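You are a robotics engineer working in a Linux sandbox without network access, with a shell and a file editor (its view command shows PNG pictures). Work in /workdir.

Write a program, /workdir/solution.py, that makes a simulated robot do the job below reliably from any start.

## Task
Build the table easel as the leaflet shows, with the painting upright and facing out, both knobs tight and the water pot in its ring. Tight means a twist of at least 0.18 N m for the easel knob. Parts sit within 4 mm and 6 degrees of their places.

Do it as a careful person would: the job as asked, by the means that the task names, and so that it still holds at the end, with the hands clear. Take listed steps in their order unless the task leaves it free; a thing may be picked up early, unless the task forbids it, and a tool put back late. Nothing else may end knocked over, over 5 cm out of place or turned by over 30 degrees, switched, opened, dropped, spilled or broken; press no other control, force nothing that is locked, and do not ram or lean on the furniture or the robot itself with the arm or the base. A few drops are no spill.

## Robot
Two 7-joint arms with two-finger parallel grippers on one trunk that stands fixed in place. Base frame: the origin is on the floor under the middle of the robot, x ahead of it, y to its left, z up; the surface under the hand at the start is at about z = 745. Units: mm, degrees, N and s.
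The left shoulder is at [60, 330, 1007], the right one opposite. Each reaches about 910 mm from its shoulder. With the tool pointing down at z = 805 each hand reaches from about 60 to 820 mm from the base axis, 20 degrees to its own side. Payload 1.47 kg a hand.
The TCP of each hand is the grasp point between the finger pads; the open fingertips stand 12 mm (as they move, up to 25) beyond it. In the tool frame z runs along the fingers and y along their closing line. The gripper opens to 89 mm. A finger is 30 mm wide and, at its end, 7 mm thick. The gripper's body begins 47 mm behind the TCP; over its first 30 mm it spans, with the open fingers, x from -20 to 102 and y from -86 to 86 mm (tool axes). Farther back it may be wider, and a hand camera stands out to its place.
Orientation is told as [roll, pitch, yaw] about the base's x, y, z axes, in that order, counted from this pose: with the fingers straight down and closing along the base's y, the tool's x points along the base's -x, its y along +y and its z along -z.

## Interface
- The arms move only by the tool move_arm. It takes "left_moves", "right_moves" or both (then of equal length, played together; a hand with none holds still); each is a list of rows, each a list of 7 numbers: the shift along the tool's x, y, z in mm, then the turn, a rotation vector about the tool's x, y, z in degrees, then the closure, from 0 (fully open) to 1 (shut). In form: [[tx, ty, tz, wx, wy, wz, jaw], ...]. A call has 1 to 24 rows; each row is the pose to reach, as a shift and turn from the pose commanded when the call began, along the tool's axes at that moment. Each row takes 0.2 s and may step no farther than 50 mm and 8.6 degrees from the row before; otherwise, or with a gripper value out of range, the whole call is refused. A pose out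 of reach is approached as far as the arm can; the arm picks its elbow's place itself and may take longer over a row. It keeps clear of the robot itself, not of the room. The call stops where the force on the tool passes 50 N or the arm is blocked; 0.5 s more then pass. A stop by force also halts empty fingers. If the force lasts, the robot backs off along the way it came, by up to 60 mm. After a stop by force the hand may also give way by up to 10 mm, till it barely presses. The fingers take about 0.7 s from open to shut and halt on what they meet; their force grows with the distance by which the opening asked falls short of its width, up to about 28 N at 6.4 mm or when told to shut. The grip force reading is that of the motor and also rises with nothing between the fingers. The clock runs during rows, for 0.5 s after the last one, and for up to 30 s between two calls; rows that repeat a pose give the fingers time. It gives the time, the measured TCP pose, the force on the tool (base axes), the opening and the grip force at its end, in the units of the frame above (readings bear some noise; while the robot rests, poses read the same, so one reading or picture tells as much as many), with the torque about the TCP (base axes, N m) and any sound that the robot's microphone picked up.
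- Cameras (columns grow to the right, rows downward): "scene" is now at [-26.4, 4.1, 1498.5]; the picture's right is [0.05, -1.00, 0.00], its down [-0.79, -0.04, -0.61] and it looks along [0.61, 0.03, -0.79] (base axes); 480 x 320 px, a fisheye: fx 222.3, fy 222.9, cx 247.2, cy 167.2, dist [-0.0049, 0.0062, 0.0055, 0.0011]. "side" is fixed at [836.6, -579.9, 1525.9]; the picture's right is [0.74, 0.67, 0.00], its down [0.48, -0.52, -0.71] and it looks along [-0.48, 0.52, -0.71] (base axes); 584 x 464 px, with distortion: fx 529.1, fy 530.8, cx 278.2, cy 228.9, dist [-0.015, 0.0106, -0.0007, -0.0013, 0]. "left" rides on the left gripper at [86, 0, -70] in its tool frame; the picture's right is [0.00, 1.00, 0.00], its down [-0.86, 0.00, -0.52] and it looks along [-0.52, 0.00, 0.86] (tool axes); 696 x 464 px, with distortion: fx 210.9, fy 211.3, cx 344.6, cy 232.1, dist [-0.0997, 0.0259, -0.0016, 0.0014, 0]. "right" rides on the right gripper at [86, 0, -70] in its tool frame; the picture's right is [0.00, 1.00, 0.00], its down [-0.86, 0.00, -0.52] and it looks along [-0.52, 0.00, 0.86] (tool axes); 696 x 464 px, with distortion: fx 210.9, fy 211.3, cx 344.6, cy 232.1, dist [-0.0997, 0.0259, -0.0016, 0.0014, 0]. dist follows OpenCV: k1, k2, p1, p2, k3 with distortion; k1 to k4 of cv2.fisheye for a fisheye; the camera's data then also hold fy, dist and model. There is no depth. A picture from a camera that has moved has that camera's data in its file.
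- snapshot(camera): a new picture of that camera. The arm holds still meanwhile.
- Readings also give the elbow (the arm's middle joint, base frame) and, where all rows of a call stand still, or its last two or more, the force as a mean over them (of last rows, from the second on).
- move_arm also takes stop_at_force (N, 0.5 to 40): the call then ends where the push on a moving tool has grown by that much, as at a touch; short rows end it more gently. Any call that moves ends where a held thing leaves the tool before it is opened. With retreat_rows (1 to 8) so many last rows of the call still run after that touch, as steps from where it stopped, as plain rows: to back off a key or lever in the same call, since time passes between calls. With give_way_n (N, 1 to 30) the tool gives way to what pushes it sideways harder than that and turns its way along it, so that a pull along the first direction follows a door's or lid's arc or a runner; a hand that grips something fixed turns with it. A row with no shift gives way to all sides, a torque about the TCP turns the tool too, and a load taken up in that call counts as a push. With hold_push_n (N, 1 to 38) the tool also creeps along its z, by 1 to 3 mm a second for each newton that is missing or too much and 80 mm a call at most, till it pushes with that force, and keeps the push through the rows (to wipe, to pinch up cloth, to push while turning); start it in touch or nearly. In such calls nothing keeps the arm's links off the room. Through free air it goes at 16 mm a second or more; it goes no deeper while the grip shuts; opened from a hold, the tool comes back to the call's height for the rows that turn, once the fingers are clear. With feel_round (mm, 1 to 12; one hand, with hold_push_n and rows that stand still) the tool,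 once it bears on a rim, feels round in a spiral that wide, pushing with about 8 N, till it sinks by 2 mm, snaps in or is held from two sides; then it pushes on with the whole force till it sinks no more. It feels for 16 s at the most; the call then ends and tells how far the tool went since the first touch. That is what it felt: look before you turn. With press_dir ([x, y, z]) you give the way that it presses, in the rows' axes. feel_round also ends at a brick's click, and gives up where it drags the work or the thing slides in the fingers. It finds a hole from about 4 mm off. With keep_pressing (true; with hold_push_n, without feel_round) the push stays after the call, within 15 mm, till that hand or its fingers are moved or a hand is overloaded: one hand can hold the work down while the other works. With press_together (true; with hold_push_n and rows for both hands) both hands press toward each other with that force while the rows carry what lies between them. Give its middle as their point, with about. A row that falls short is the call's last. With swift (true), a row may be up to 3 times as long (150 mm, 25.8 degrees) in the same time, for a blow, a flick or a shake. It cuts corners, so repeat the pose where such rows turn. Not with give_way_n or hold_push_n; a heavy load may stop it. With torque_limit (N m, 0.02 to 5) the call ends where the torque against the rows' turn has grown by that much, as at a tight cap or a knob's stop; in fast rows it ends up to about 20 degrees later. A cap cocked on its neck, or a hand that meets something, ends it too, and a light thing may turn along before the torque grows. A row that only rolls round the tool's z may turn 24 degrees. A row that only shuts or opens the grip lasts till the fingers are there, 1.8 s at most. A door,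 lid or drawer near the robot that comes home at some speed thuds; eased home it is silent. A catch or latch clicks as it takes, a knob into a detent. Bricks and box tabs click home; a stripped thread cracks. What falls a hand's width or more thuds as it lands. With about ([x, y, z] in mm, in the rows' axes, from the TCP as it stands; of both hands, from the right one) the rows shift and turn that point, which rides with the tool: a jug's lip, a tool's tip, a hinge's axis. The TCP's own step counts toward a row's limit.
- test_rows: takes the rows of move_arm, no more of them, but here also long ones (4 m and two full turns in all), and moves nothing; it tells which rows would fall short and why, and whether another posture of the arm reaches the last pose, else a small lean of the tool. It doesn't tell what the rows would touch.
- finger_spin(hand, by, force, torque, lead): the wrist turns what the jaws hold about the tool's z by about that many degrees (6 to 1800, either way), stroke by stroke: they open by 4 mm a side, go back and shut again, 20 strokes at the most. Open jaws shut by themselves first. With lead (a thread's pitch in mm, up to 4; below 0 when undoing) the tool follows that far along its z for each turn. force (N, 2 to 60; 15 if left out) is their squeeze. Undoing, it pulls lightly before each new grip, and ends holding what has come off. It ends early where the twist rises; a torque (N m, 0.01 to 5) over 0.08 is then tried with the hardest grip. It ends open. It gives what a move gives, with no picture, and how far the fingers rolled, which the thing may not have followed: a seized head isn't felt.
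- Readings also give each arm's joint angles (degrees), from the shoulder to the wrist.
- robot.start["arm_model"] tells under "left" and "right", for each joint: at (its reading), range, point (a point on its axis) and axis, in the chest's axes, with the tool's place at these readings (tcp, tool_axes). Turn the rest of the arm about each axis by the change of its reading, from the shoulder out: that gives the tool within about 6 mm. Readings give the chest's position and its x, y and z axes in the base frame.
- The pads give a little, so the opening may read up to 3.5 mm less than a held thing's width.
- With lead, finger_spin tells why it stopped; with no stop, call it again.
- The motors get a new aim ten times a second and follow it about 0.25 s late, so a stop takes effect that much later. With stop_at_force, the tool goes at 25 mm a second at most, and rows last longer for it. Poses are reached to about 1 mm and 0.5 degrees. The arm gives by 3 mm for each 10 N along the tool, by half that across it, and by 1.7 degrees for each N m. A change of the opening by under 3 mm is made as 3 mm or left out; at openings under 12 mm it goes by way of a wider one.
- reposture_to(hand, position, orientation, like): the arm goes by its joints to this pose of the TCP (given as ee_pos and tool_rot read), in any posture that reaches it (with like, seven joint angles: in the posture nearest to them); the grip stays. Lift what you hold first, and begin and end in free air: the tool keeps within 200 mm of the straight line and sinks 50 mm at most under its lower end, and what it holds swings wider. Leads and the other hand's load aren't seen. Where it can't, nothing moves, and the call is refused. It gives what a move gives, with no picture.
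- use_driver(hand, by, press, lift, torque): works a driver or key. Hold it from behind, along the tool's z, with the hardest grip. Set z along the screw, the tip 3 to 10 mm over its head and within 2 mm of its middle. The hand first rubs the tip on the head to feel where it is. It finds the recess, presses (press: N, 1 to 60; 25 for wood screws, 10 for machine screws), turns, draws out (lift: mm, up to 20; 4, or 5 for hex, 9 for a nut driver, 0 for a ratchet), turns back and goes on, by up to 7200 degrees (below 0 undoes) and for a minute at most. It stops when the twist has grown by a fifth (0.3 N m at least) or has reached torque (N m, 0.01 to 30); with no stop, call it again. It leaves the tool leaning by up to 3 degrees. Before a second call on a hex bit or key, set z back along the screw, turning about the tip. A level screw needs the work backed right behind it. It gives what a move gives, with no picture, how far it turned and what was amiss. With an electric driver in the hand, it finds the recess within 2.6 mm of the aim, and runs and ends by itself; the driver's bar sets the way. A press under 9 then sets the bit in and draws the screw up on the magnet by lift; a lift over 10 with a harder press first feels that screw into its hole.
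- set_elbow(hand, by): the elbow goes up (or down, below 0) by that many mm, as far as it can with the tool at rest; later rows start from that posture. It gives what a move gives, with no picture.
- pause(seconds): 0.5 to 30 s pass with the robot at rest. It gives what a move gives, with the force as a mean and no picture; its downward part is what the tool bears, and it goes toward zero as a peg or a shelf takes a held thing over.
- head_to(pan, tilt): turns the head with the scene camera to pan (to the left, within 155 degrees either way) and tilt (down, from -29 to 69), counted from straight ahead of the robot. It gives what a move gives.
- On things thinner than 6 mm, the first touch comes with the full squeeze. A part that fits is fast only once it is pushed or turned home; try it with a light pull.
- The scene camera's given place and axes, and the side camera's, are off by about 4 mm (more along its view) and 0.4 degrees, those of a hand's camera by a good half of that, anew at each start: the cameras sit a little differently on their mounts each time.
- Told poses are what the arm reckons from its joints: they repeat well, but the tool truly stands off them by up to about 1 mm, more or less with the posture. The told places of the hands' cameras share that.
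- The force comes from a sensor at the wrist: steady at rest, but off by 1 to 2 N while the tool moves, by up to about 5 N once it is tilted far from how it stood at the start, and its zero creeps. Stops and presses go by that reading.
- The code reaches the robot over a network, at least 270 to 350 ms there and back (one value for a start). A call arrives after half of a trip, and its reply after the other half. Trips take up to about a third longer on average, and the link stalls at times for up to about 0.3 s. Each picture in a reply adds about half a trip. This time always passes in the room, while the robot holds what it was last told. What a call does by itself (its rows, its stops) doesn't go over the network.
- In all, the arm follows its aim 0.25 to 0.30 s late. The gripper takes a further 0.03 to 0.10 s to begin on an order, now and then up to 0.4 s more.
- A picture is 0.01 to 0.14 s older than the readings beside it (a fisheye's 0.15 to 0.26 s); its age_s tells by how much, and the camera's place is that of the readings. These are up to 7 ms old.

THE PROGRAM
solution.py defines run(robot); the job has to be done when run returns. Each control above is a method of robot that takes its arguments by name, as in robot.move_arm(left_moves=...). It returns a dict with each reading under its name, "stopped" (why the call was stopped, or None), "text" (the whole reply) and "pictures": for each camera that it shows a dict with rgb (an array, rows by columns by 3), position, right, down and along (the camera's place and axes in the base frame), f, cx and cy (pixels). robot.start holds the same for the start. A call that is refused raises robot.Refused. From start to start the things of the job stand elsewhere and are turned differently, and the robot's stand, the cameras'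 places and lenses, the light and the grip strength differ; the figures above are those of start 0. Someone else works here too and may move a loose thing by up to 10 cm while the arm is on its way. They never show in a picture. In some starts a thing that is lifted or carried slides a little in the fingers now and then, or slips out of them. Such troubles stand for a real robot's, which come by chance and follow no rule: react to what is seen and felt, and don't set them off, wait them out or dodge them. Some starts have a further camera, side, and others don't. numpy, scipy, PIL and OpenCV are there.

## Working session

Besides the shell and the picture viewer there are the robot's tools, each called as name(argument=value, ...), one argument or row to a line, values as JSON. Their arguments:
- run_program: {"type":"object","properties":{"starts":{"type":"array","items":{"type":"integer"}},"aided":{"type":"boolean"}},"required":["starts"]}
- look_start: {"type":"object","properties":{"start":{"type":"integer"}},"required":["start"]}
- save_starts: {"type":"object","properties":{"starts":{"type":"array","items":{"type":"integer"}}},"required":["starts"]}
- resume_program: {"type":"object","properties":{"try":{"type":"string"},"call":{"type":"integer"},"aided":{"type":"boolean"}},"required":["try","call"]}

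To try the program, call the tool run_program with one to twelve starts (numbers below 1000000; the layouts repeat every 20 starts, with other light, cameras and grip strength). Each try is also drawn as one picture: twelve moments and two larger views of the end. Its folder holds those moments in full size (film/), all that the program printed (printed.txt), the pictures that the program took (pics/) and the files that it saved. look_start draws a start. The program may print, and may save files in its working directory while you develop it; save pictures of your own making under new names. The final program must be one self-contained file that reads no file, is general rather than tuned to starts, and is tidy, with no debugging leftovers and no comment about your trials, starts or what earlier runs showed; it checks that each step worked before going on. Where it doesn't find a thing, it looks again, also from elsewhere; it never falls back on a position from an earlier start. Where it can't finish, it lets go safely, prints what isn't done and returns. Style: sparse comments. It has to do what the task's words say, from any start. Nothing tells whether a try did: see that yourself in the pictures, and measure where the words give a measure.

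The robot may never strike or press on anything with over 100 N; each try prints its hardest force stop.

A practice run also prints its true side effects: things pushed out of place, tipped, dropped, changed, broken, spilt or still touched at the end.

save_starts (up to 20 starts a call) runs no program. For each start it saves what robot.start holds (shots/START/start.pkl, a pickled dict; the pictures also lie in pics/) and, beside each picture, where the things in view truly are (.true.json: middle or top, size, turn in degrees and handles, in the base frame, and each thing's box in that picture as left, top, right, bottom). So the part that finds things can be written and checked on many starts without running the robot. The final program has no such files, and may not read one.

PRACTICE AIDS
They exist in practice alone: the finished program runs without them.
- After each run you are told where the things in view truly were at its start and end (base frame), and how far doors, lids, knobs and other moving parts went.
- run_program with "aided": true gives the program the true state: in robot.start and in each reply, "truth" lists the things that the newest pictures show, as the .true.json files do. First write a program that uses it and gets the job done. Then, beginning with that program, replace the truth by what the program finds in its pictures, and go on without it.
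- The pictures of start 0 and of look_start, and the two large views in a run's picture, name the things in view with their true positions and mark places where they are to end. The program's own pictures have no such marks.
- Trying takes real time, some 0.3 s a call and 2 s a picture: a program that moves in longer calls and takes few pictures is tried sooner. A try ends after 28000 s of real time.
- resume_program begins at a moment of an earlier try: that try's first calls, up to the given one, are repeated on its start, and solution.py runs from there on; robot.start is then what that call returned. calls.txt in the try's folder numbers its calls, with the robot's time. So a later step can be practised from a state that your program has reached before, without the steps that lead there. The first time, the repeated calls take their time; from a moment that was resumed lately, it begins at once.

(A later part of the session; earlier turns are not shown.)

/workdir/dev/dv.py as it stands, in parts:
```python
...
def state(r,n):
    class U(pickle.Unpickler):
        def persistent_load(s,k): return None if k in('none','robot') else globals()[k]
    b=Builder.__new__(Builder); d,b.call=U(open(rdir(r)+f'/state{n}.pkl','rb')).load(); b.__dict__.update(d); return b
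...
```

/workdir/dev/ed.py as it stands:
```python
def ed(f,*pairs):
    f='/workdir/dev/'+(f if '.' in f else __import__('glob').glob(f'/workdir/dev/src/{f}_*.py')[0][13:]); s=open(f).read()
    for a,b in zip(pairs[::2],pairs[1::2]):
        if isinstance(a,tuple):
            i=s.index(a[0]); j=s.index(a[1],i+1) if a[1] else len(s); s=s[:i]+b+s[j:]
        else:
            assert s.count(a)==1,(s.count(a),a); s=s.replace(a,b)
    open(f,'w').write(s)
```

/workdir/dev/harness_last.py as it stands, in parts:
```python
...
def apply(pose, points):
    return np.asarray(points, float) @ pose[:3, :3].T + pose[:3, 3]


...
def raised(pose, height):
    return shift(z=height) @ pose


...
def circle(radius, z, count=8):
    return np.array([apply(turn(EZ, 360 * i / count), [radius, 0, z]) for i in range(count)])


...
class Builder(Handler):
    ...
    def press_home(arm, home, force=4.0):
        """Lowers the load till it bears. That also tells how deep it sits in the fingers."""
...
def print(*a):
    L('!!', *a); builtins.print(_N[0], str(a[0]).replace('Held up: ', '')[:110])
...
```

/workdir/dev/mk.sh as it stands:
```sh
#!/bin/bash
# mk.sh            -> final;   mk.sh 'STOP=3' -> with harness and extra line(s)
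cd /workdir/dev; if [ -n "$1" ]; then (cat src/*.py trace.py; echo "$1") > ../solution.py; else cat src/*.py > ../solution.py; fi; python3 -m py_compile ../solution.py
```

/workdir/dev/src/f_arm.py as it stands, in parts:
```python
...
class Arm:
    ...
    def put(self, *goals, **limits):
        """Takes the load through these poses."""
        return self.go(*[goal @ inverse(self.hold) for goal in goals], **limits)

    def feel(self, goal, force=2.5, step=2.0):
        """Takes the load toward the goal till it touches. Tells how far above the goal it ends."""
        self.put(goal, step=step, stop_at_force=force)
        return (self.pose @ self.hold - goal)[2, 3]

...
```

run_program(
  starts=[310,302,304,306,314,315,317,319],
  aided=true,
)

```text
start 310: the program ran to its end; ended at 1167 s after 576 calls; force stops 0; side effects: none; picture: runs/037_start310/film.png
truly, at the start (base frame, mm): easel base middle [428.0, 86.0, 759.0], turned 119.0 degrees; easel upright middle [532.0, 405.0, 872.0], turned -94.0 degrees; riser block middle [465.0, 474.0, 760.0], turned 83.0 degrees; easel upright middle [527.0, 336.0, 872.0], turned -94.0 degrees; riser block middle [512.0, 283.0, 764.0], turned -7.0 degrees; canvas ledge middle [374.0, 347.0, 765.0], turned -94.0 degrees; flower painting middle [520.0, -160.0, 813.0], turned -90.0 degrees; clamp bar middle [431.0, -160.0, 773.0], turned -90.0 degrees; head rail middle [293.0, 353.0, 766.0], turned -94.0 degrees; blue water pot middle [355.0, -137.0, 771.0], turned 48.0 degrees; easel knob middle [377.0, -310.0, 757.0], turned 68.0 degrees; easel knob middle [221.0, -243.0, 757.0], turned -89.0 degrees; easel fittings board middle [410.0, -160.0, 758.0], turned -90.0 degrees; easel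 parts board middle [412.0, 344.0, 761.0], turned -94.0 degrees; easel leaflet middle [736.0, 160.0, 878.0], turned -86.0 degrees
truly, at the end (base frame, mm): easel base middle [430.0, 87.0, 759.0], turned 118.0 degrees; easel upright middle [392.0, 129.0, 870.0], turned 116.0 degrees; riser block middle [392.0, 129.0, 784.0], turned -63.0 degrees; easel upright middle [443.0, 32.0, 870.0], turned -63.0 degrees; riser block middle [443.0, 32.0, 784.0], turned 27.0 degrees; canvas ledge middle [427.0, 85.0, 807.0], turned 118.0 degrees; flower painting middle [439.0, 92.0, 867.0], turned 118.0 degrees; clamp bar middle [429.0, 87.0, 937.0], turned 118.0 degrees; head rail middle [417.0, 80.0, 972.0], turned 118.0 degrees; blue water pot middle [485.0, 115.0, 769.0], turned 60.0 degrees; easel knob middle [443.0, 31.0, 989.0], turned -75.0 degrees; easel knob middle [392.0, 129.0, 989.0], turned -118.0 degrees; easel parts board middle [412.0, 344.0, 761.0], turned -94.0 degrees; yellow t-shirt middle [555.0, -486.0, 773.0], its own corners (two of the hem, then the upper outer ends) [[492.0, -468.0, 747.0], [521.0, -555.0, 747.0], [551.0, -582.0, 746.0], [511.0, -404.0, 746.0]], the middle of its top edge [655.0, -507.0, 747.0], 20% lying open
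86 the upright slipped out of the fingers.
277 the head rail slipped out of the fingers.
404 A knob is tightened with 0.27 N m.
535 A knob is tightened with 0.29 N m.
574 The easel is built.
steps 11

start 302: the program ran to its end; ended at 1215 s after 598 calls; force stops 0; side effects: none; picture: runs/037_start302/film.png
truly, at the start (base frame, mm): easel base middle [456.0, -10.0, 759.0], turned 82.0 degrees; easel upright middle [575.0, 290.0, 872.0], turned -90.0 degrees; riser block middle [482.0, 300.0, 764.0], turned 89.0 degrees; easel upright middle [575.0, 220.0, 872.0], turned -90.0 degrees; riser block middle [485.0, 209.0, 764.0], turned 16.0 degrees; canvas ledge middle [422.0, 220.0, 765.0], turned -90.0 degrees; flower painting middle [570.0, -260.0, 813.0], turned -90.0 degrees; clamp bar middle [425.0, -333.0, 767.0], turned -90.0 degrees; head rail middle [340.0, 220.0, 766.0], turned -90.0 degrees; blue water pot middle [322.0, -204.0, 771.0], turned 132.0 degrees; easel knob middle [489.0, -417.0, 757.0], turned 159.0 degrees; easel knob middle [329.0, -427.0, 757.0], turned 77.0 degrees; easel parts board middle [460.0, 220.0, 761.0], turned -90.0 degrees; easel fittings board middle [460.0, -260.0, 758.0], turned -90.0 degrees; easel leaflet middle [798.0, -8.0, 878.0], turned -72.0 degrees
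truly, at the end (base frame, mm): easel base middle [456.0, -10.0, 759.0], turned 82.0 degrees; easel upright middle [449.0, 46.0, 870.0], turned 82.0 degrees; riser block middle [450.0, 47.0, 784.0], turned -8.0 degrees; easel upright middle [434.0, -62.0, 870.0], turned 82.0 degrees; riser block middle [435.0, -63.0, 784.0], turned -99.0 degrees; canvas ledge middle [452.0, -9.0, 807.0], turned 82.0 degrees; flower painting middle [465.0, -11.0, 867.0], turned 82.0 degrees; clamp bar middle [455.0, -9.0, 937.0], turned 82.0 degrees; head rail middle [440.0, -8.0, 972.0], turned -98.0 degrees; blue water pot middle [516.0, -18.0, 769.0], turned -138.0 degrees; easel knob middle [433.0, -62.0, 989.0], turned 67.0 degrees; easel knob middle [448.0, 47.0, 989.0], turned 91.0 degrees
391 A knob is tightened with 0.25 N m.
540 A knob is tightened with 0.29 N m.
570 the water pot slipped out of the fingers.
597 The easel is built.
steps 11

start 304: the program ran to its end; ended at 1096 s after 557 calls; force stops 0; side effects: none; picture: runs/037_start304/film.png
truly, at the start (base frame, mm): easel base middle [446.0, 12.0, 759.0], turned -105.0 degrees; easel upright middle [618.0, 368.0, 872.0], turned -88.0 degrees; riser block middle [534.0, 327.0, 764.0], turned 97.0 degrees; easel upright middle [620.0, 298.0, 872.0], turned -88.0 degrees; riser block middle [614.0, 249.0, 764.0], turned 82.0 degrees; canvas ledge middle [467.0, 293.0, 765.0], turned -88.0 degrees; flower painting middle [648.0, -252.0, 813.0], turned -89.0 degrees; clamp bar middle [559.0, -253.0, 773.0], turned -89.0 degrees; head rail middle [385.0, 290.0, 766.0], turned -88.0 degrees; blue water pot middle [496.0, -190.0, 771.0], turned 93.0 degrees; easel knob middle [408.0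, -272.0, 765.0], turned 137.0 degrees; easel knob middle [345.0, -312.0, 757.0], turned -103.0 degrees; easel fittings board middle [538.0, -253.0, 758.0], turned -89.0 degrees; easel parts board middle [505.0, 294.0, 761.0], turned -88.0 degrees
truly, at the end (base frame, mm): easel base middle [446.0, 12.0, 759.0], turned -105.0 degrees; easel upright middle [474.0, 61.0, 870.0], turned -107.0 degrees; riser block middle [474.0, 62.0, 784.0], turned 75.0 degrees; easel upright middle [445.0, -44.0, 870.0], turned 74.0 degrees; riser block middle [445.0, -44.0, 784.0], turned 165.0 degrees; canvas ledge middle [450.0, 12.0, 807.0], turned -105.0 degrees; flower painting middle [438.0, 13.0, 867.0], turned -106.0 degrees; clamp bar middle [447.0, 12.0, 937.0], turned -105.0 degrees; head rail middle [460.0, 9.0, 972.0], turned -105.0 degrees; blue water pot middle [387.0, 29.0, 769.0], turned -8.0 degrees; easel knob middle [446.0, -44.0, 989.0], turned 127.0 degrees; easel knob middle [474.0, 61.0, 989.0], turned 170.0 degrees
386 A knob is tightened with 0.26 N m.
507 A knob is tightened with 0.28 N m.
527 the water pot slipped out of the fingers.
555 The easel is built.
steps 11

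start 306: the program ran to its end; ended at 2154 s after 1031 calls; force stops 0; side effects: none; picture: runs/037_start306/film.png
truly, at the start (base frame, mm): easel base middle [464.0, 4.0, 759.0], turned -88.0 degrees; easel upright middle [567.0, 297.0, 872.0], turned -93.0 degrees; riser block middle [550.0, 356.0, 762.0], turned 85.0 degrees; easel upright middle [564.0, 227.0, 872.0], turned -93.0 degrees; riser block middle [541.0, 154.0, 764.0], turned 118.0 degrees; canvas ledge middle [411.0, 235.0, 765.0], turned -93.0 degrees; flower painting middle [570.0, -260.0, 813.0], turned -90.0 degrees; clamp bar middle [472.0, -291.0, 773.0], turned -89.0 degrees; head rail middle [329.0, 239.0, 766.0], turned -93.0 degrees; blue water pot middle [370.0, -228.0, 771.0], turned 105.0 degrees; easel knob middle [297.0, -283.0, 759.0], turned -88.0 degrees; easel knob middle [445.0, -402.0, 757.0], turned -77.0 degrees; easel parts board middle [449.0, 233.0, 761.0], turned -93.0 degrees; easel fittings board middle [460.0, -260.0, 758.0], turned -90.0 degrees; easel leaflet middle [794.0, 77.0, 878.0], turned -108.0 degrees
truly, at the end (base frame, mm): easel base middle [463.0, 4.0, 759.0], turned -89.0 degrees; easel upright middle [476.0, 60.0, 870.0], turned 0.0 degrees; riser block middle [476.0, 60.0, 784.0], turned -90.0 degrees; easel upright middle [478.0, -50.0, 870.0], turned -89.0 degrees; riser block middle [478.0, -50.0, 784.0], turned 1.0 degrees; canvas ledge middle [467.0, 4.0, 807.0], turned -89.0 degrees; flower painting middle [453.0, 1.0, 867.0], turned -89.0 degrees; clamp bar middle [464.0, 5.0, 937.0], turned -89.0 degrees; head rail middle [477.0, 4.0, 972.0], turned -88.0 degrees; blue water pot middle [75.0, -650.0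, 17.0], turned -11.0 degrees; easel knob middle [478.0, -50.0, 989.0], turned -10.0 degrees; easel knob middle [476.0, 60.0, 989.0], turned -137.0 degrees
250 the head rail slipped out of the fingers.
410 A knob is tightened with 0.24 N m.
431 the knob slipped out of the fingers.
485 the knob does not go in.
516 the knob does not go in.
671 A knob is tightened with 0.21 N m.
693 the water pot slipped out of the fingers.
700 the water pot is no longer where it was.
720 no water pot is to be seen.
739 no water pot is to be seen.
758 no water pot is to be seen.
778 no water pot is to be seen.
797 no water pot is to be seen.
817 no water pot is to be seen.
843 the water pot is no longer where it was.
862 no water pot is to be seen.
882 no water pot is to be seen.
902 no water pot is to be seen.
922 no water pot is to be seen.
941 no water pot is to be seen.
961 no water pot is to be seen.
981 no water pot is to be seen.
1001 no water pot is to be seen.
1029 the water pot is no longer where it was.
1029 Stopped, as the water pot is no longer where it was. Not in place: water pot.
steps 11

start 314: the program ran to its end; ended at 1031 s after 522 calls; force stops 0; side effects: none; picture: runs/037_start314/film.png
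truly, at the start (base frame, mm): easel base middle [411.0, 32.0, 759.0], turned -101.0 degrees; easel upright middle [575.0, 340.0, 872.0], turned -90.0 degrees; riser block middle [514.0, 417.0, 756.0], turned 102.0 degrees; easel upright middle [575.0, 270.0, 872.0], turned -90.0 degrees; riser block middle [552.0, 222.0, 764.0], turned -98.0 degrees; canvas ledge middle [439.0, 271.0, 765.0], turned -94.0 degrees; flower painting middle [570.0, -210.0, 813.0], turned -90.0 degrees; clamp bar middle [481.0, -210.0, 773.0], turned -90.0 degrees; head rail middle [340.0, 270.0, 766.0], turned -90.0 degrees; blue water pot middle [327.0, -161.0, 771.0], turned -146.0 degrees; easel knob middle [458.0, -359.0, 757.0], turned -96.0 degrees; easel knob middle [290.0, -245.0, 757.0], turned -41.0 degrees; easel fittings board middle [460.0, -210.0, 758.0], turned -90.0 degrees; easel parts board middle [460.0, 270.0, 761.0], turned -90.0 degrees; easel leaflet middle [797.0, -2.0, 878.0], turned -85.0 degrees
truly, at the end (base frame, mm): easel base middle [411.0, 32.0, 759.0], turned -101.0 degrees; easel upright middle [436.0, 83.0, 870.0], turned 77.0 degrees; riser block middle [436.0, 83.0, 784.0], turned 79.0 degrees; easel upright middle [414.0, -25.0, 870.0], turned 78.0 degrees; riser block middle [414.0, -25.0, 784.0], turned -101.0 degrees; canvas ledge middle [415.0, 31.0, 807.0], turned -101.0 degrees; flower painting middle [401.0, 33.0, 867.0], turned -102.0 degrees; clamp bar middle [412.0, 32.0, 937.0], turned -101.0 degrees; head rail middle [425.0, 29.0, 972.0], turned -101.0 degrees; blue water pot middle [352.0, 44.0, 769.0], turned 168.0 degrees; easel knob middle [436.0, 83.0, 989.0], turned -136.0 degrees; easel knob middle [415.0, -25.0, 989.0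], turned 31.0 degrees
361 A knob is tightened with 0.26 N m.
469 A knob is tightened with 0.27 N m.
491 the water pot slipped out of the fingers.
519 The easel is built.
steps 11

start 315: the program ran to its end; ended at 2043 s after 902 calls; force stops 0; side effects: none; picture: runs/037_start315/film.png
truly, at the start (base frame, mm): easel base middle [492.0, -13.0, 759.0], turned 73.0 degrees; easel upright middle [578.0, 308.0, 872.0], turned -96.0 degrees; riser block middle [487.0, 342.0, 764.0], turned -176.0 degrees; easel upright middle [571.0, 239.0, 872.0], turned -96.0 degrees; riser block middle [532.0, 165.0, 764.0], turned 28.0 degrees; canvas ledge middle [418.0, 254.0, 765.0], turned -96.0 degrees; flower painting middle [570.0, -260.0, 813.0], turned -90.0 degrees; clamp bar middle [481.0, -260.0, 773.0], turned -90.0 degrees; head rail middle [337.0, 263.0, 766.0], turned -96.0 degrees; blue water pot middle [333.0, -197.0, 771.0], turned -36.0 degrees; easel knob middle [375.0, -423.0, 757.0], turned -113.0 degrees; easel knob middle [460.0, -404.0, 757.0], turned 60.0 degrees; easel fittings board middle [460.0, -260.0, 758.0], turned -90.0 degrees; easel parts board middle [456.0, 251.0, 761.0], turned -96.0 degrees; yellow t-shirt middle [605.0, -586.0, 773.0], its own corners (two of the hem, then the upper outer ends) [[542.0, -568.0, 747.0], [571.0, -655.0, 747.0], [601.0, -682.0, 746.0], [561.0, -503.0, 746.0]], the middle of its top edge [705.0, -607.0, 747.0], 20% lying open
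truly, at the end (base frame, mm): easel base middle [492.0, -13.0, 759.0], turned 73.0 degrees; easel upright middle [494.0, 43.0, 870.0], turned 73.0 degrees; riser block middle [494.0, 43.0, 784.0], turned 74.0 degrees; easel upright middle [462.0, -62.0, 870.0], turned 73.0 degrees; riser block middle [462.0, -62.0, 784.0], turned -17.0 degrees; canvas ledge middle [488.0, -12.0, 807.0], turned 73.0 degrees; flower painting middle [501.0, -16.0, 867.0], turned 73.0 degrees; clamp bar middle [491.0, -13.0, 937.0], turned 73.0 degrees; head rail middle [477.0, -9.0, 972.0], turned 73.0 degrees; blue water pot middle [1027.0, -320.0, 17.0], turned -168.0 degrees; easel knob middle [494.0, 43.0, 990.0], turned 139.0 degrees; easel knob middle [462.0, -62.0, 989.0], turned 80.0 degrees
371 A knob is tightened with 0.27 N m.
392 the knob slipped out of the fingers.
515 A knob is tightened with 0.26 N m.
534 the water pot slipped out of the fingers.
541 the water pot is no longer where it was.
569 the water pot is no longer where it was.
587 no water pot is to be seen.
607 no water pot is to be seen.
630 the water pot is no longer where it was.
650 no water pot is to be seen.
677 the water pot is no longer where it was.
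702 the water pot is no longer where it was.
720 no water pot is to be seen.
748 the water pot is no longer where it was.
766 no water pot is to be seen.
786 no water pot is to be seen.
814 the water pot is no longer where it was.
835 the water pot is no longer where it was.
855 no water pot is to be seen.
874 no water pot is to be seen.
901 the water pot has moved.
901 Stopped, as the water pot has moved. Not in place: water pot.
steps 11

start 317: the program ran to its end; ended at 1386 s after 708 calls; force stops 0; side effects: none; picture: runs/037_start317/film.png
truly, at the start (base frame, mm): easel base middle [488.0, -26.0, 759.0], turned 78.0 degrees; easel upright middle [564.0, 343.0, 872.0], turned -73.0 degrees; riser block middle [512.0, 285.0, 764.0], turned -74.0 degrees; easel upright middle [584.0, 276.0, 872.0], turned -73.0 degrees; riser block middle [587.0, 195.0, 764.0], turned -74.0 degrees; canvas ledge middle [435.0, 235.0, 765.0], turned 117.0 degrees; flower painting middle [570.0, -260.0, 813.0], turned -90.0 degrees; clamp bar middle [482.0, -302.0, 773.0], turned 76.0 degrees; head rail middle [359.0, 209.0, 766.0], turned -73.0 degrees; blue water pot middle [325.0, -223.0, 771.0], turned -67.0 degrees; easel knob middle [385.0, -425.0, 757.0], turned 89.0 degrees; easel knob middle [639.0, -308.0, 757.0], turned -13.0 degrees; easel fittings board middle [460.0, -260.0, 758.0], turned -90.0 degrees; easel parts board middle [474.0, 243.0, 761.0], turned -73.0 degrees
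truly, at the end (base frame, mm): easel base middle [488.0, -26.0, 759.0], turned 78.0 degrees; easel upright middle [486.0, 30.0, 870.0], turned -104.0 degrees; riser block middle [486.0, 30.0, 784.0], turned -102.0 degrees; easel upright middle [462.0, -77.0, 870.0], turned -103.0 degrees; riser block middle [463.0, -77.0, 784.0], turned -102.0 degrees; canvas ledge middle [484.0, -26.0, 807.0], turned 78.0 degrees; flower painting middle [497.0, -27.0, 867.0], turned 78.0 degrees; clamp bar middle [487.0, -26.0, 937.0], turned 78.0 degrees; head rail middle [473.0, -24.0, 972.0], turned -102.0 degrees; blue water pot middle [547.0, -40.0, 769.0], turned -133.0 degrees; easel knob middle [485.0, 30.0, 989.0], turned 93.0 degrees; easel knob middle [462.0, -77.0, 989.0], turned -120.0 degrees
83 the upright does not go into its socket.
108 the upright does not go into its socket.
151 the upright does not go into its socket.
313 the clamp bar slipped out of the fingers.
434 the knob slipped out of the fingers.
534 A knob is tightened with 0.27 N m.
660 A knob is tightened with 0.25 N m.
680 the water pot slipped out of the fingers.
707 The easel is built.
steps 11

start 319: the program ran to its end; ended at 1142 s after 537 calls; force stops 0; side effects: none; picture: runs/037_start319/film.png
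truly, at the start (base frame, mm): easel base middle [407.0, 51.0, 759.0], turned 89.0 degrees; easel upright middle [525.0, 340.0, 872.0], turned -90.0 degrees; riser block middle [516.0, 431.0, 756.0], turned 101.0 degrees; easel upright middle [525.0, 270.0, 872.0], turned -90.0 degrees; riser block middle [527.0, 194.0, 764.0], turned 86.0 degrees; canvas ledge middle [363.0, 367.0, 765.0], turned 104.0 degrees; flower painting middle [520.0, -210.0, 813.0], turned -90.0 degrees; clamp bar middle [426.0, -274.0, 772.0], turned -98.0 degrees; head rail middle [290.0, 270.0, 766.0], turned -90.0 degrees; blue water pot middle [305.0, -161.0, 771.0], turned -68.0 degrees; easel knob middle [274.0, -372.0, 757.0], turned -73.0 degrees; easel knob middle [581.0, -238.0, 757.0], turned -55.0 degrees; easel fittings board middle [410.0, -210.0, 758.0], turned -90.0 degrees; easel parts board middle [410.0, 270.0, 761.0], turned -90.0 degrees
truly, at the end (base frame, mm): easel base middle [407.0, 51.0, 759.0], turned 89.0 degrees; easel upright middle [394.0, 107.0, 870.0], turned -92.0 degrees; riser block middle [394.0, 107.0, 784.0], turned -91.0 degrees; easel upright middle [392.0, -3.0, 870.0], turned -91.0 degrees; riser block middle [392.0, -3.0, 784.0], turned 89.0 degrees; canvas ledge middle [403.0, 52.0, 807.0], turned 89.0 degrees; flower painting middle [417.0, 50.0, 867.0], turned 89.0 degrees; clamp bar middle [406.0, 51.0, 937.0], turned 89.0 degrees; head rail middle [392.0, 53.0, 972.0], turned 89.0 degrees; blue water pot middle [467.0, 51.0, 769.0], turned -10.0 degrees; easel knob middle [394.0, 107.0, 989.0], turned -111.0 degrees; easel knob middle [392.0, -3.0, 989.0], turned -116.0 degrees; yellow t-shirt middle [555.0, -536.0, 773.0], its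 own corners (two of the hem, then the upper outer ends) [[492.0, -518.0, 747.0], [521.0, -605.0, 747.0], [551.0, -632.0, 746.0], [511.0, -454.0, 746.0]], the middle of its top edge [655.0, -557.0, 747.0], 20% lying open; easel parts board middle [410.0, 270.0, 761.0], turned -90.0 degrees
370 A knob is tightened with 0.26 N m.
486 A knob is tightened with 0.26 N m.
508 the water pot slipped out of the fingers.
535 The easel is built.
steps 11
```

```bash
cd /workdir; cp dev/final_v4.py solution.py; grep -H "DROP water" runs/037*/log.txt | cut -c6-120; ./lg 37_315 519 536 M | cut -c1-170; echo; ./lg 37_306 676 694 M | cut -c1-170
```

```text
037_start302/log.txt:[568 1154s] DROP water pot [ 418.2 -174.   820.3]
037_start304/log.txt:[525 1025s] DROP water pot [ 496.1 -191.3  945. ]
037_start306/log.txt:[691 1395s] DROP water pot [346.3  -4.8 820.3]
037_start314/log.txt:[489 963s] DROP water pot [150.6 -18.3 822.7]
037_start317/log.txt:[678 1326s] DROP water pot [ 506.5 -258.   830.1]
037_start319/log.txt:[506 1068s] DROP water pot [ 453.9 -228.9  819.7]
519 r 4 [596.7 12.2 1041.3] [-0.3 0 139.4] w 88.8 
520 BASE True [0.2 -0.1 0][0 0 -0] 0.86 221 TRUE d[-2.3 -0.6 0.3] y73 t0
520 PLUMB False [-0.6 0.5 11.4]
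520 ACCEPT? [-0.6 0.5 -1.1] t0.5 merits 0.71 0.70 TRUE d[-2.4 -0.3 -1.3] y139 t0
520 DONE knob [492.2 43.2 989.8] y73.2 t0 m0.78 TRUE d[-1.8 0.2 -0.2] y139 t0 knob [460.5 -62.1 989.8] y73.2 t0 m0.79 TRUE d[-1.5 -0.1 0.8] y80 t0
520 === STEP 10 water pot [0 -61 6] cpu 101
520 PLAN 1.4 right g1 [-20.2 -11.3 0 -59.8] True
521 r 24 [391.8 -158.6 1041.8] [0 -0.3 -71.9] w 88.8 
522 r 5 [373.9 -172.7 938.4] [0 -0.3 -59.7] w 88.8 
524 r 4 [303.3 -249.5 938] [0.1 0.1 -59.8] w 88.8 
525 LOCATE [0.3 0.4 -3.1] water pot [331.5 -197.5 769.7] y0 t0 m0.68 TRUE d[-1.5 -0.5 -1.3] y-36 t0
525 PLAN 1.5 right g1 [21.6 12.5 0 120] True
526 r 24 [341.1 -228.6 868.9] [-9.4 -19.2 147.1] w 53.6 
527 r 4 [347.8 -224.8 857.5] [0.1 -24.8 120.2] w 53.6 
529 r 1 [343.5 -222.2 849] [0.2 -24.9 115.2] w 53.6 
530 r 11 {5} [333.4 -201.2 799.6] [0.2 -24.9 115.3] w 53.6 
531 r 1 [333.3 -201.4 799.6] [0.1 -24.8 115.3] w 33.2 
533 r 5 [333.1 -201.3 844.7] [-0.1 -24.6 115.2] w 0 stopped in row 5 (right hand): the held thing left the tool; the commanded pose is now the measured one
534 r paus 0 {'second': 0.5} [333.1 -201.4 844.7] [0 -24.7 115.2] w 0 
534 !! Held up: the water pot slipped out of the fingers.
534 PLAN 1.5 right g1 [22.3 10.5 0 115.2] True
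535 r 4 [285.6 -176.5 936.4] [0 0 115.4] w 0 
536 r 1 [286.2 -176.4 935.7] [0 0.1 115.3] w 88.8 

676 BASE True [0.1 0.3 0][0 0 -0.1] 0.64 229 TRUE d[0.8 3 0.5] y-89 t0
676 PLUMB False [1 0.3 10.6]
676 ACCEPT? [1 0.3 -1.9] t0.3 merits 0.65 0.65 TRUE d[1 1.1 -0.8] y-137 t0
676 DONE knob [479.1 -47.8 990] y-88.7 t0 m0.75 TRUE d[1.1 2.2 1] y-10 t0 knob [476.6 62.2 990] y-88.7 t0 m0.78 TRUE d[0.6 2.2 1] y-137 t0
676 === STEP 10 water pot [0 -61 6] cpu 168
676 PLAN 1.5 right g1 [-24.9 -0.2 0 -89.7] True
677 r 10 [421.1 -225.3 938.3] [0 0.2 -89.9] w 88.7 
679 r 4 [321.7 -256.9 936.5] [0.3 -0.2 -89.8] w 88.7 
680 LOCATE [-1.4 0.1 -3.5] water pot [370.1 -226.4 768.3] y7.5 t0 m0.60 TRUE d[0.1 1.6 -2.7] y105 t0
680 PLAN 1.5 right g1 [24.8 3.3 0 97.5] True
681 r 24 [366.6 -257.6 866.9] [-9.2 -19.3 123.7] w 53.9 
682 r 4 [374.2 -257.7 855.4] [0 -24.9 97.8] w 53.9 
684 r 1 [371.3 -253.7 847.4] [0.2 -24.9 92.3] w 53.9 
685 r 11 {5} [370.8 -230.6 797.6] [0.1 -24.9 92] w 53.9 
686 r 1 [370.7 -230.3 797.8] [0.1 -24.9 92] w 33.9 
688 r 5 [370.9 -229.9 848] [0.1 -24.9 92] w 33.9 
689 HELD 0.74/0.61 TRUE d[0.7 2.4 -1.5] y105 t0
690 r 24 [313.4 -51 847.6] [10.2 12 -114.3] w 33.9 
691 r 5 [338.9 -14 846.6] [17.6 0.5 -83.8] w 33.9 
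691 DROP water pot [346.3 -4.8 820.3]
692 r 4 [338.9 -14 846.7] [17.6 0.5 -83.3] w 38.9 
693 r 1 [339 -14 846.7] [17.6 0.5 -83.3] w 0 
693 !! Held up: the water pot slipped out of the fingers.
693 PLAN 1.4 right g1 [6.9 0.7 0 -123.5] True
694 r 8 [351.5 -55.4 940.5] [-0.1 -0.3 -123.7] w 0 
```

```bash
cd /workdir; ./lg 37_317 45 160 f | grep -v " [lr] [0-9]* *\[" | cut -c1-170 | head -70; cat lg
```

```text
46 CALIB left [2 1.3 -5.4][0 0.1 0] base [487.5 -25.8 759.8] y77.8 t0 m0.65 TRUE d[-0.5 0.2 0.8] y78 t0
46 STOCK base [487.5 -25.8 759.8] y77.8 t0 m0.65 TRUE d[-0.5 0.2 0.8] y78 t0
46 STOCK upright [584 278.2 870.9] y104 t0.1 m0.35 TRUE d[0 2.2 -1.1] y-73 t0
46 STOCK upright [567.1 346.1 870.9] y104 t0.1 m0.35 TRUE d[3.1 3.1 -1.1] y-73 t0
46 STOCK painting [569.5 -258.8 814.9] y-89.7 t1.3 m0.59 TRUE d[-0.5 1.2 1.9] y-90 t0
46 STOCK base [487.5 -25.8 759.8] y77.8 t0 m0.65 TRUE d[-0.5 0.2 0.8] y78 t0
46 STOCK upright [584 278.2 870.9] y104 t0.1 m0.35 TRUE d[0 2.2 -1.1] y-73 t0
46 STOCK upright [567.1 346.1 870.9] y104 t0.1 m0.35 TRUE d[3.1 3.1 -1.1] y-73 t0
46 STOCK painting [569.5 -258.8 814.9] y-89.7 t1.3 m0.59 TRUE d[-0.5 1.2 1.9] y-90 t0
46 STOCK ledge [435.6 235.1 765.6] y116.8 t0.4 m0.76 TRUE d[0.6 0.1 0.6] y117 t0
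46 STOCK clamp bar [482.5 -301.7 772] y76.5 t2.2 m0.60 TRUE d[0.5 0.3 -1] y76 t2
46 STOCK head rail [358.3 209.5 766.2] y106.1 t1.1 m0.70 TRUE d[-0.7 0.5 0.2] y-73 t0
46 STOCK water pot [324.5 -222.8 772.2] y0.1 t0.5 m0.42 TRUE d[-0.5 0.2 1.2] y-67 t0
46 STOCK riser [586.6 195.1 765.2] y15.9 t0.1 m0.71 TRUE d[-0.4 0.1 1.2] y-74 t0
46 STOCK riser [511.9 284.5 765.1] y16.2 t0.4 m0.65 TRUE d[-0.1 -0.5 1.1] y-74 t0
46 STOCK knob [384.9 -424.5 755.1] y-2.7 t3 m0.65 TRUE d[-0.1 0.5 -1.9] y89 t0
46 STOCK knob [639 -307 756.4] y0.2 t1.4 m0.59 TRUE d[0 1 -0.6] y-13 t0
46 === STEP 0 upright [-55 14 6] cpu 37
46 PLAN 0 left g0 [0 -0.1 0 104] True
50 LOCATE [-0.2 -2.1 1.4] upright [583.8 276.1 872.3] y106.2 t0 m0.55 TRUE d[-0.2 0.1 0.3] y-73 t0
50 PLAN 0 left g0 [0 0 0 106.2] True
54 l 12 {5} [584.1 276.4 958.8] [-0.1 -0.1 106.2] F [0.4 -0.4 0.6] Mz 0 w 40.8 
58 HELD 0.68/0.73 TRUE d[-0.3 0.6 0.5] y-74 t0
60 HELD 0.56/0.73 TRUE d[0.9 0.7 -0.2] y-102 t0
62 HELD 0.56/0.73 TRUE d[0.2 0.3 0.6] y-102 t0
62 BASE True [-0.3 -0.3 0][0 0 -0] 0.79 495 TRUE d[-0.2 -0.1 0.8] y78 t0
64 l 10 {2} [447.5 -53 976.4] [-6.4 6.4 77.2] F [-0.1 -0.3 -0.4] Mz 0 w 14.8 TOUCH
66 l 4 {3} [461.8 -74.8 978.8] [0.4 -0.2 77.7] F [0.2 -0.8 0.4] Mz 0 w 14.8 TOUCH
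69 l 10 {2} [448 -54.5 976.4] [-6.4 6.4 77.3] F [-0.5 0.1 0.3] Mz 0.01 w 14.8 TOUCH
71 l 4 {3} [460.4 -73.3 978.6] [0.1 -0.1 77.7] F [-0.1 -0.1 0.4] Mz -0.01 w 14.8 TOUCH
74 l 10 {2} [448.3 -55.7 976.4] [-6.3 6.2 77.3] F [-0.4 0.3 0.2] Mz 0 w 14.8 TOUCH
76 l 4 {3} [459.5 -71.4 978.4] [0.3 -0.5 77.7] F [-0.1 -0.6 0.9] Mz 0 w 14.8 TOUCH
79 l 10 {2} [447.8 -54.3 976.1] [-6.2 6.2 77.2] F [-0.3 0.1 -0.1] Mz 0 w 14.8 TOUCH
81 l 4 {3} [459.9 -72.7 978.2] [0.3 -0.3 77.6] F [-0.2 -0.4 0.4] Mz 0.01 w 14.8 TOUCH
83 !! Held up: the upright does not go into its socket.
85 HELD 0.56/0.73 TRUE d[1 0.4 -0.3] y-102 t0
87 HELD 0.48/0.73 TRUE d[-0.2 0.5 -0.6] y-102 t0
87 BASE True [0.1 0.1 0][0 0 -0] 0.78 497 TRUE d[-0.3 0 0.8] y78 t0
89 l 10 {2} [446.9 -53.2 975.8] [-6.3 6.1 77.2] F [-0.2 -0.1 -0.4] Mz 0.01 w 14.8 TOUCH
91 l 4 {3} [461.9 -75.2 978] [0.5 -0.2 77.7] F [0 -0.7 0.7] Mz 0 w 14.8 TOUCH
94 l 10 {2} [448 -54.2 975.7] [-6.4 6.5 77.2] F [-0.3 0.2 -0.2] Mz 0.01 w 14.8 TOUCH
96 l 4 {3} [459.8 -73.6 977.9] [0.1 -0.1 77.6] F [-0.2 -0.4 0.6] Mz 0 w 14.8 TOUCH
99 l 10 {2} [448.9 -55.3 975.6] [-6.3 6.5 77.3] F [-0.4 0.1 -0.2] Mz 0 w 14.8 TOUCH
101 l 4 {3} [459.2 -71.8 977.4] [0.3 0 77.8] F [-0.1 -0.2 0.1] Mz 0 w 14.8 TOUCH
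104 l 10 {2} [447.8 -53.7 975.2] [-6.3 6.3 77.4] F [0 0.4 -0.1] Mz 0 w 14.8 TOUCH
106 l 4 {3} [459.4 -73 977.4] [0.3 0 77.8] F [-0.2 0.1 0.4] Mz 0 w 14.8 TOUCH
108 !! Held up: the upright does not go into its socket.
110 HELD 0.61/0.73 TRUE d[0.1 -0.3 -1] y-120 t0
111 l 13 {2.5} [389.4 4.3 974.8] [-0.2 0 59.9] F [-0.2 0.2 -0.3] Mz 0 w 14.8 
112 l 19 {2.5} [389.7 4.6 949.3] [-0.2 0 59.9] F [-0.2 0.3 0.2] Mz 0 w 14.8 TOUCH
114 PLAN 0 left g0 [0 0 0 60] True
118 LOCATE [0 1.7 -0.8] upright [390 5.7 862.7] y59.5 t0.1 m0.55 TRUE d[0 0.7 -1.3] y-120 t0
118 PLAN 0 left g0 [0 -0.1 0 59.5] True
122 l 12 {5} [389.5 5.6 948.5] [0.2 0 59.5] F [0.3 0.1 0.2] Mz 0 w 40.8 
126 HELD 0.73/0.73 TRUE d[-0.4 0.4 -1] y-120 t0
128 HELD 0.60/0.73 TRUE d[0 0.8 -1.4] y-102 t0
130 HELD 0.52/0.73 TRUE d[-0.1 0.6 -0.9] y-102 t0
130 BASE True [0.1 -0.1 -0][0 0 -0] 0.79 499 TRUE d[-0.1 0.1 0.8] y78 t0
132 l 10 {2} [447 -52.2 974.2] [-6.4 6.4 77.6] F [-0.6 0 -0.5] Mz 0 w 14.8 TOUCH
134 l 4 {3} [461.1 -74.5 976.4] [0.4 -0.2 77.6] F [-0.1 0 0.3] Mz 0 w 14.8 TOUCH
137 l 10 {2} [447.4 -53.9 974.2] [-6.3 6.2 77.3] F [-0.3 0.2 -0.4] Mz 0 w 14.8 TOUCH
139 l 4 {3} [459.3 -73.2 976.4] [0.3 -0.1 77.6] F [-0.3 0.3 0.2] Mz 0 w 14.8 TOUCH
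142 l 10 {2} [448.4 -54.8 974.1] [-6.1 6.3 77.2] F [-0.4 0.3 -0.3] Mz 0 w 14.8 TOUCH
144 l 4 {3} [458.2 -72.2 976.1] [0.4 -0.3 77.5] F [0 -0.1 0.1] Mz 0 w 14.8 TOUCH
147 l 10 {2} [447.3 -53.5 974] [-6.1 6.2 77.1] F [-0.3 0.1 -0.3] Mz 0.01 w 14.8 TOUCH
149 l 4 {3} [459.5 -72.9 976.1] [0.3 -0.2 77.5] F [-0.2 -0.4 0.6] Mz -0.01 w 14.8 TOUCH
151 !! Held up: the upright does not go into its socket.
153 HELD SLID [-0.4 0.7 1.7][0.2 -0.2 -0.2] 0.70/0.73 TRUE d[-0.2 0.4 -0.2] y-102 t0
155 HELD 0.58/0.73 TRUE d[-0.3 0.2 0.8] y-102 t0
155 BASE True [-0.1 0.1 0][0 0 -0] 0.77 498 TRUE d[-0.2 0 0.8] y78 t0
#!/usr/bin/env python3
# lg RUN from to [m]  : compact log between calls; m = leave out plain moves
import sys,re,glob
r,s=sys.argv[1].split('_'); a,b=int(sys.argv[2]),int(sys.argv[3]); o=sys.argv[4] if len(sys.argv)>4 else ''
for l in open(f'/workdir/runs/{int(r):03d}_start{s}/log.txt'):
    m=re.match(r'\[(\d+) \d+s\]\s*(.*)',l)
    if not m: continue
    n,t=int(m[1]),m[2]
    if n>b: break
    if n<a or ('m' in o and ' move ' in t and ('{' not in t or 'M' in o)): continue
    t=re.sub(r'\[\s+','[',t); t=re.sub(r'\s+\]',']',t); t=re.sub(r'\s+',' ',t); t=re.sub(r'\.0?(?=[ \]])','',t)
    t=t.replace(' move','').replace("{'stop_a': ",'{').replace("{'torque': ",'{T').replace('-0 ','0 ')
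    if 'j' not in o: t=re.sub(r' J \[.*?\]','',t)
    if 'f' not in o: t=re.sub(r' F \[.*?\] Mz \S+','',t)
    print(n,t[:190])
```

```bash
cd /workdir; ./lg 37_317 61 72 f | cut -c1-150; echo ...; ./lg 37_317 154 200 f | cut -c1-150 | grep -v "HELD\|PLAN\|LOCATE"; grep -c "go into its socket" runs/0[23]*/printed.txt | grep -v ":0"
```

```text
61 l 2 [462.3 -76.5 1001.3] [0 0.1 78] F [0.1 -0.1 0.1] Mz 0 w 15.2 
62 HELD 0.56/0.73 TRUE d[0.2 0.3 0.6] y-102 t0
62 BASE True [-0.3 -0.3 0][0 0 -0] 0.79 495 TRUE d[-0.2 -0.1 0.8] y78 t0
63 l 3 [446.7 -52.8 989.5] [-6.4 6.4 77.3] F [-0.4 -0.1 -0.6] Mz 0 w 15.2 
64 l 10 {2} [447.5 -53 976.4] [-6.4 6.4 77.2] F [-0.1 -0.3 -0.4] Mz 0 w 14.8 TOUCH
65 l 6 [461.6 -74.8 978.9] [0.4 -0.3 77.7] F [-0.4 -0.2 3.7] Mz 0 w 14.8 
66 l 4 {3} [461.8 -74.8 978.8] [0.4 -0.2 77.7] F [0.2 -0.8 0.4] Mz 0 w 14.8 TOUCH
67 l 1 [461.3 -73.9 990] [0.3 -0.3 77.7] F [-0.2 -0.2 -0.6] Mz 0 w 14.8 
68 l 3 [448.1 -53.9 990.3] [-6.5 6.4 77.3] F [-0.1 -0.3 -0.9] Mz 0 w 14.8 
69 l 10 {2} [448 -54.5 976.4] [-6.4 6.4 77.3] F [-0.5 0.1 0.3] Mz 0.01 w 14.8 TOUCH
70 l 6 [460.3 -72.8 978.7] [0.2 -0.3 77.6] F [-0.4 0.3 3.8] Mz 0 w 14.8 
71 l 4 {3} [460.4 -73.3 978.6] [0.1 -0.1 77.7] F [-0.1 -0.1 0.4] Mz -0.01 w 14.8 TOUCH
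72 l 1 [460.2 -73 989.9] [0.1 -0.1 77.7] F [0.2 -0.3 -0.1] Mz 0 w 14.8 
...
154 l 2 [463.3 -75.1 1000.2] [0 0.2 78] F [-0.2 0 -0.1] Mz 0.01 w 14.8 
155 BASE True [-0.1 0.1 0][0 0 -0] 0.77 498 TRUE d[-0.2 0 0.8] y78 t0
156 l 3 [446.5 -51.6 987.4] [-6.7 6.4 77.4] F [-0.4 0.3 -1] Mz 0 w 14.8 
157 l 10 {2} [446.6 -51.9 973.3] [-6.6 6.5 77.4] F [-0.5 0.3 0.4] Mz 0 w 14.8 TOUCH
158 l 6 [460.6 -73.6 973.3] [-0.5 0.2 77.8] F [0.6 0.2 -0.4] Mz 0.01 w 14.8 
159 l 4 {3} [461.5 -74.8 967.9] [-0.2 0.3 77.9] F [0 0 -0.6] Mz 0.01 w 14.8 
160 l 17 {4.0} [462.3 -75.1 954.1] [-0.2 0.3 77.9] F [0.1 0 0.2] Mz 0 w 14.8 TOUCH
161 l 1 [462.2 -75.1 954.1] [-0.2 0.3 77.9] F [0 0.2 0.1] Mz 0 w 27.2 
162 l 6 [461.7 -75.5 1029.1] [-0.2 0.3 77.8] F [0.1 0.1 0] Mz 0 w 26.8 
164 l 2 [530.2 -90.3 1029.8] [-0.1 0.2 77.9] F [-0.2 0.1 0.2] Mz 0 w 88.8 
165 BASE True [0.2 -0.2 -0][0 0 0.1] 0.82 471 TRUE d[0 0.2 0.8] y78 t0
165 ACCEPT? [0.2 0.3 -0.4] t0.2 merits 0.49 0.49 TRUE d[0.3 0.7 -0.1] y-102 t0
165 DONE upright [462.6 -76.6 870.3] y77.7 t0 m0.55 TRUE d[0.6 0.4 0.3] y-102 t0
165 === STEP 1 upright [55 14 6] cpu 48
166 l 14 [518.4 334.6 1036.4] [0 -0.1 104] F [0 -0.3 0.1] Mz 0 w 88.8 
168 l 4 [608.2 387.2 1037.3] [0 -0.1 103.9] F [-0.1 -0.1 0.1] Mz 0 w 88.8 
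170 l 3 [562.7 343.1 1024.4] [0 -0.2 106.5] F [-0.2 -0.2 -0.2] Mz 0.01 w 41.2 
172 l 1 [563.5 343.5 1013.7] [0 -0.2 106.5] F [0 0.1 -0.2] Mz 0 w 41.2 
173 l 11 {5} [563.9 343.3 958.6] [0 -0.2 106.5] F [-0.2 0.1 0.2] Mz 0 w 41.2 
174 l 1 [563.9 343.2 958.8] [0 -0.2 106.5] F [0.1 0.1 0.3] Mz 0 w 14.8 
176 l 7 [563.2 343.4 1039.6] [0 -0.2 106.5] F [-0.1 0 -0.6] Mz -0.01 w 14.8 
178 l 10 [440.7 81.5 1002] [-0.2 -0.2 77.8] F [-0.2 -0.1 -0.7] Mz 0 w 14.8 
180 l 2 [486.6 30.8 1001.9] [-0.2 -0.2 77.8] F [-0.1 -0.1 -0.7] Mz 0.01 w 14.8 
181 BASE True [-0.3 0.8 0][0 0 0.1] 0.85 506 TRUE d[-0.9 0 0.8] y78 t0
182 l 3 [470 55.1 990.3] [-6.3 6.2 77.5] F [-0.5 0.1 -1.1] Mz 0 w 14.8 
183 l 10 {2} [470.1 55.2 976.2] [-6.3 6.2 77.4] F [-0.9 -0.2 -0.5] Mz 0.01 w 14.8 TOUCH
184 l 6 [484.9 33.1 976.2] [0 -0.1 77.9] F [0.6 -0.4 -0.6] Mz 0.01 w 14.8 
185 l 4 {3} [484.7 31.9 971.3] [0 -0.1 77.9] F [0.7 -0.1 -0.9] Mz 0.01 w 14.8 
186 l 17 {4.0} [485.4 30.8 956.8] [0.2 0 77.9] F [0.2 -0.4 0.2] Mz 0.01 w 14.8 TOUCH
187 l 1 [484.5 30.5 956.7] [0.2 0 77.9] F [-0.1 -0.3 0.2] Mz 0 w 27.2 
188 l 6 [484.7 30.8 1032] [0.1 0 77.9] F [-0.1 -0.2 -0.5] Mz 0 w 27.2 
190 l 4 [592.6 7.2 1031.5] [0.4 0.1 77.9] F [0.2 -0.3 0] Mz 0 w 88.8 
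191 BASE True [0.3 -0.3 -0][0 0 0] 0.85 386 TRUE d[-0.5 0.2 0.8] y78 t0
191 ACCEPT? [0.2 0.2 -0.3] t0.2 merits 0.58 0.57 TRUE d[0.2 1.3 0] y-102 t0
191 DONE upright [462.2 -76.5 870.3] y77.8 t0 m0.55 TRUE d[0.2 0.5 0.3] y-102 t0 upright [485.4 31 870.3] y77.8 t0 m0.57 TRUE d[0.4 1 0.3] y-102 t0
191 === STEP 2 riser [-55 14 28] cpu 53
192 l 6 [538 181.9 929.9] [-0.1 0 106] F [-0.5 0 -0.4] Mz 0 w 88.8 
194 l 4 [627 236.9 930] [0.1 0 105.9] F [-0.2 -0.5 -0.1] Mz 0 w 88.8 
196 l 4 [586.6 196.1 848.3] [-0.1 -0.1 105.9] F [-0.1 -0.2 -0.4] Mz 0 w 51.6 
198 l 1 [587.3 196.1 837.4] [0 0 105.9] F [-0.3 -0.1 0] Mz 0 w 51.6 
199 l 11 {5} [586.5 196.6 782.5] [0 -0.1 105.9] F [-0.2 -0.3 -0.1] Mz 0.01 w 51.6 
200 l 1 [586.6 196.6 782.9] [-0.1 -0.1 105.9] F [-0.2 -0.3 0] Mz 0 w 32 
runs/020_start54/printed.txt:1
runs/021_start48/printed.txt:2
runs/024_start117/printed.txt:1
runs/027_start107/printed.txt:1
runs/032_start221/printed.txt:1
runs/037_start317/printed.txt:3
```

```bash
cd /workdir/dev; python3 - <<'E'
from ed import ed
ed('i','''            arm.feel(at(9, -doubt - 1, -6), 2)
            up = apply(arm.aim @ arm.hold, corner)[2] - mouth[2, 3]
            arm.put(at(9, 0, up), *[at(lean, doubt, up) for lean in (9, 6, 3, 1, 0)])
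''','''            up = dip(-doubt - 1, -6)
            arm.put(at(9, 0, up), at(9, doubt, up))
            up = dip(doubt, up - 2.5)
            arm.put(*[at(lean, doubt, up) for lean in (6, 3, 1, 0)])
''','''        corners = circle(10.6, 0)[1::2]
''','''        def dip(out, up):
            arm.feel(at(9, out, up), 2)
            return apply(arm.aim @ arm.hold, corner)[2] - mouth[2, 3]

        corners = circle(10.6, 0)[1::2]
''','return self.press_home(arm, raised(home, up + 2))','return self.press_home(arm, raised(home, up + 4))')
E
./mk.sh 'STOP=2; MAXT=2400; MAXR=5000; RESUME=("037_start317",0)'; python3 -c "
from dv import *
print(state('037_317',0).call)"
```

```text
46
```

resume_program(
  try="037_start317",
  call=46,
  aided=true,
)

```text
start 317: the program ran to its end; ended at 214 s after 57 calls; force stops 0; side effects: none; picture: runs/038_start317/film.png
truly, at the start (base frame, mm): easel base middle [488.0, -26.0, 759.0], turned 78.0 degrees; easel upright middle [564.0, 343.0, 872.0], turned -73.0 degrees; riser block middle [512.0, 285.0, 764.0], turned -74.0 degrees; easel upright middle [584.0, 276.0, 872.0], turned -73.0 degrees; riser block middle [587.0, 195.0, 764.0], turned -74.0 degrees; canvas ledge middle [435.0, 235.0, 765.0], turned 117.0 degrees; flower painting middle [570.0, -260.0, 813.0], turned -90.0 degrees; clamp bar middle [482.0, -302.0, 773.0], turned 76.0 degrees; head rail middle [359.0, 209.0, 766.0], turned -73.0 degrees; blue water pot middle [325.0, -223.0, 771.0], turned -67.0 degrees; easel knob middle [385.0, -425.0, 757.0], turned 89.0 degrees; easel knob middle [639.0, -308.0, 757.0], turned -13.0 degrees; easel fittings board middle [460.0, -260.0, 758.0], turned -90.0 degrees; easel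 parts board middle [474.0, 243.0, 761.0], turned -73.0 degrees
truly, at the end (base frame, mm): easel base middle [487.0, -26.0, 759.0], turned 78.0 degrees; easel upright middle [485.0, 31.0, 870.0], turned -102.0 degrees; riser block middle [512.0, 285.0, 764.0], turned -74.0 degrees; easel upright middle [462.0, -77.0, 870.0], turned -102.0 degrees; riser block middle [587.0, 195.0, 764.0], turned -74.0 degrees; canvas ledge middle [435.0, 235.0, 765.0], turned 117.0 degrees; flower painting middle [570.0, -260.0, 813.0], turned -90.0 degrees; clamp bar middle [482.0, -302.0, 773.0], turned 76.0 degrees; head rail middle [359.0, 209.0, 766.0], turned -73.0 degrees; blue water pot middle [325.0, -223.0, 771.0], turned -67.0 degrees; easel knob middle [385.0, -425.0, 757.0], turned 89.0 degrees; easel knob middle [639.0, -308.0, 757.0], turned -13.0 degrees
steps 3
```

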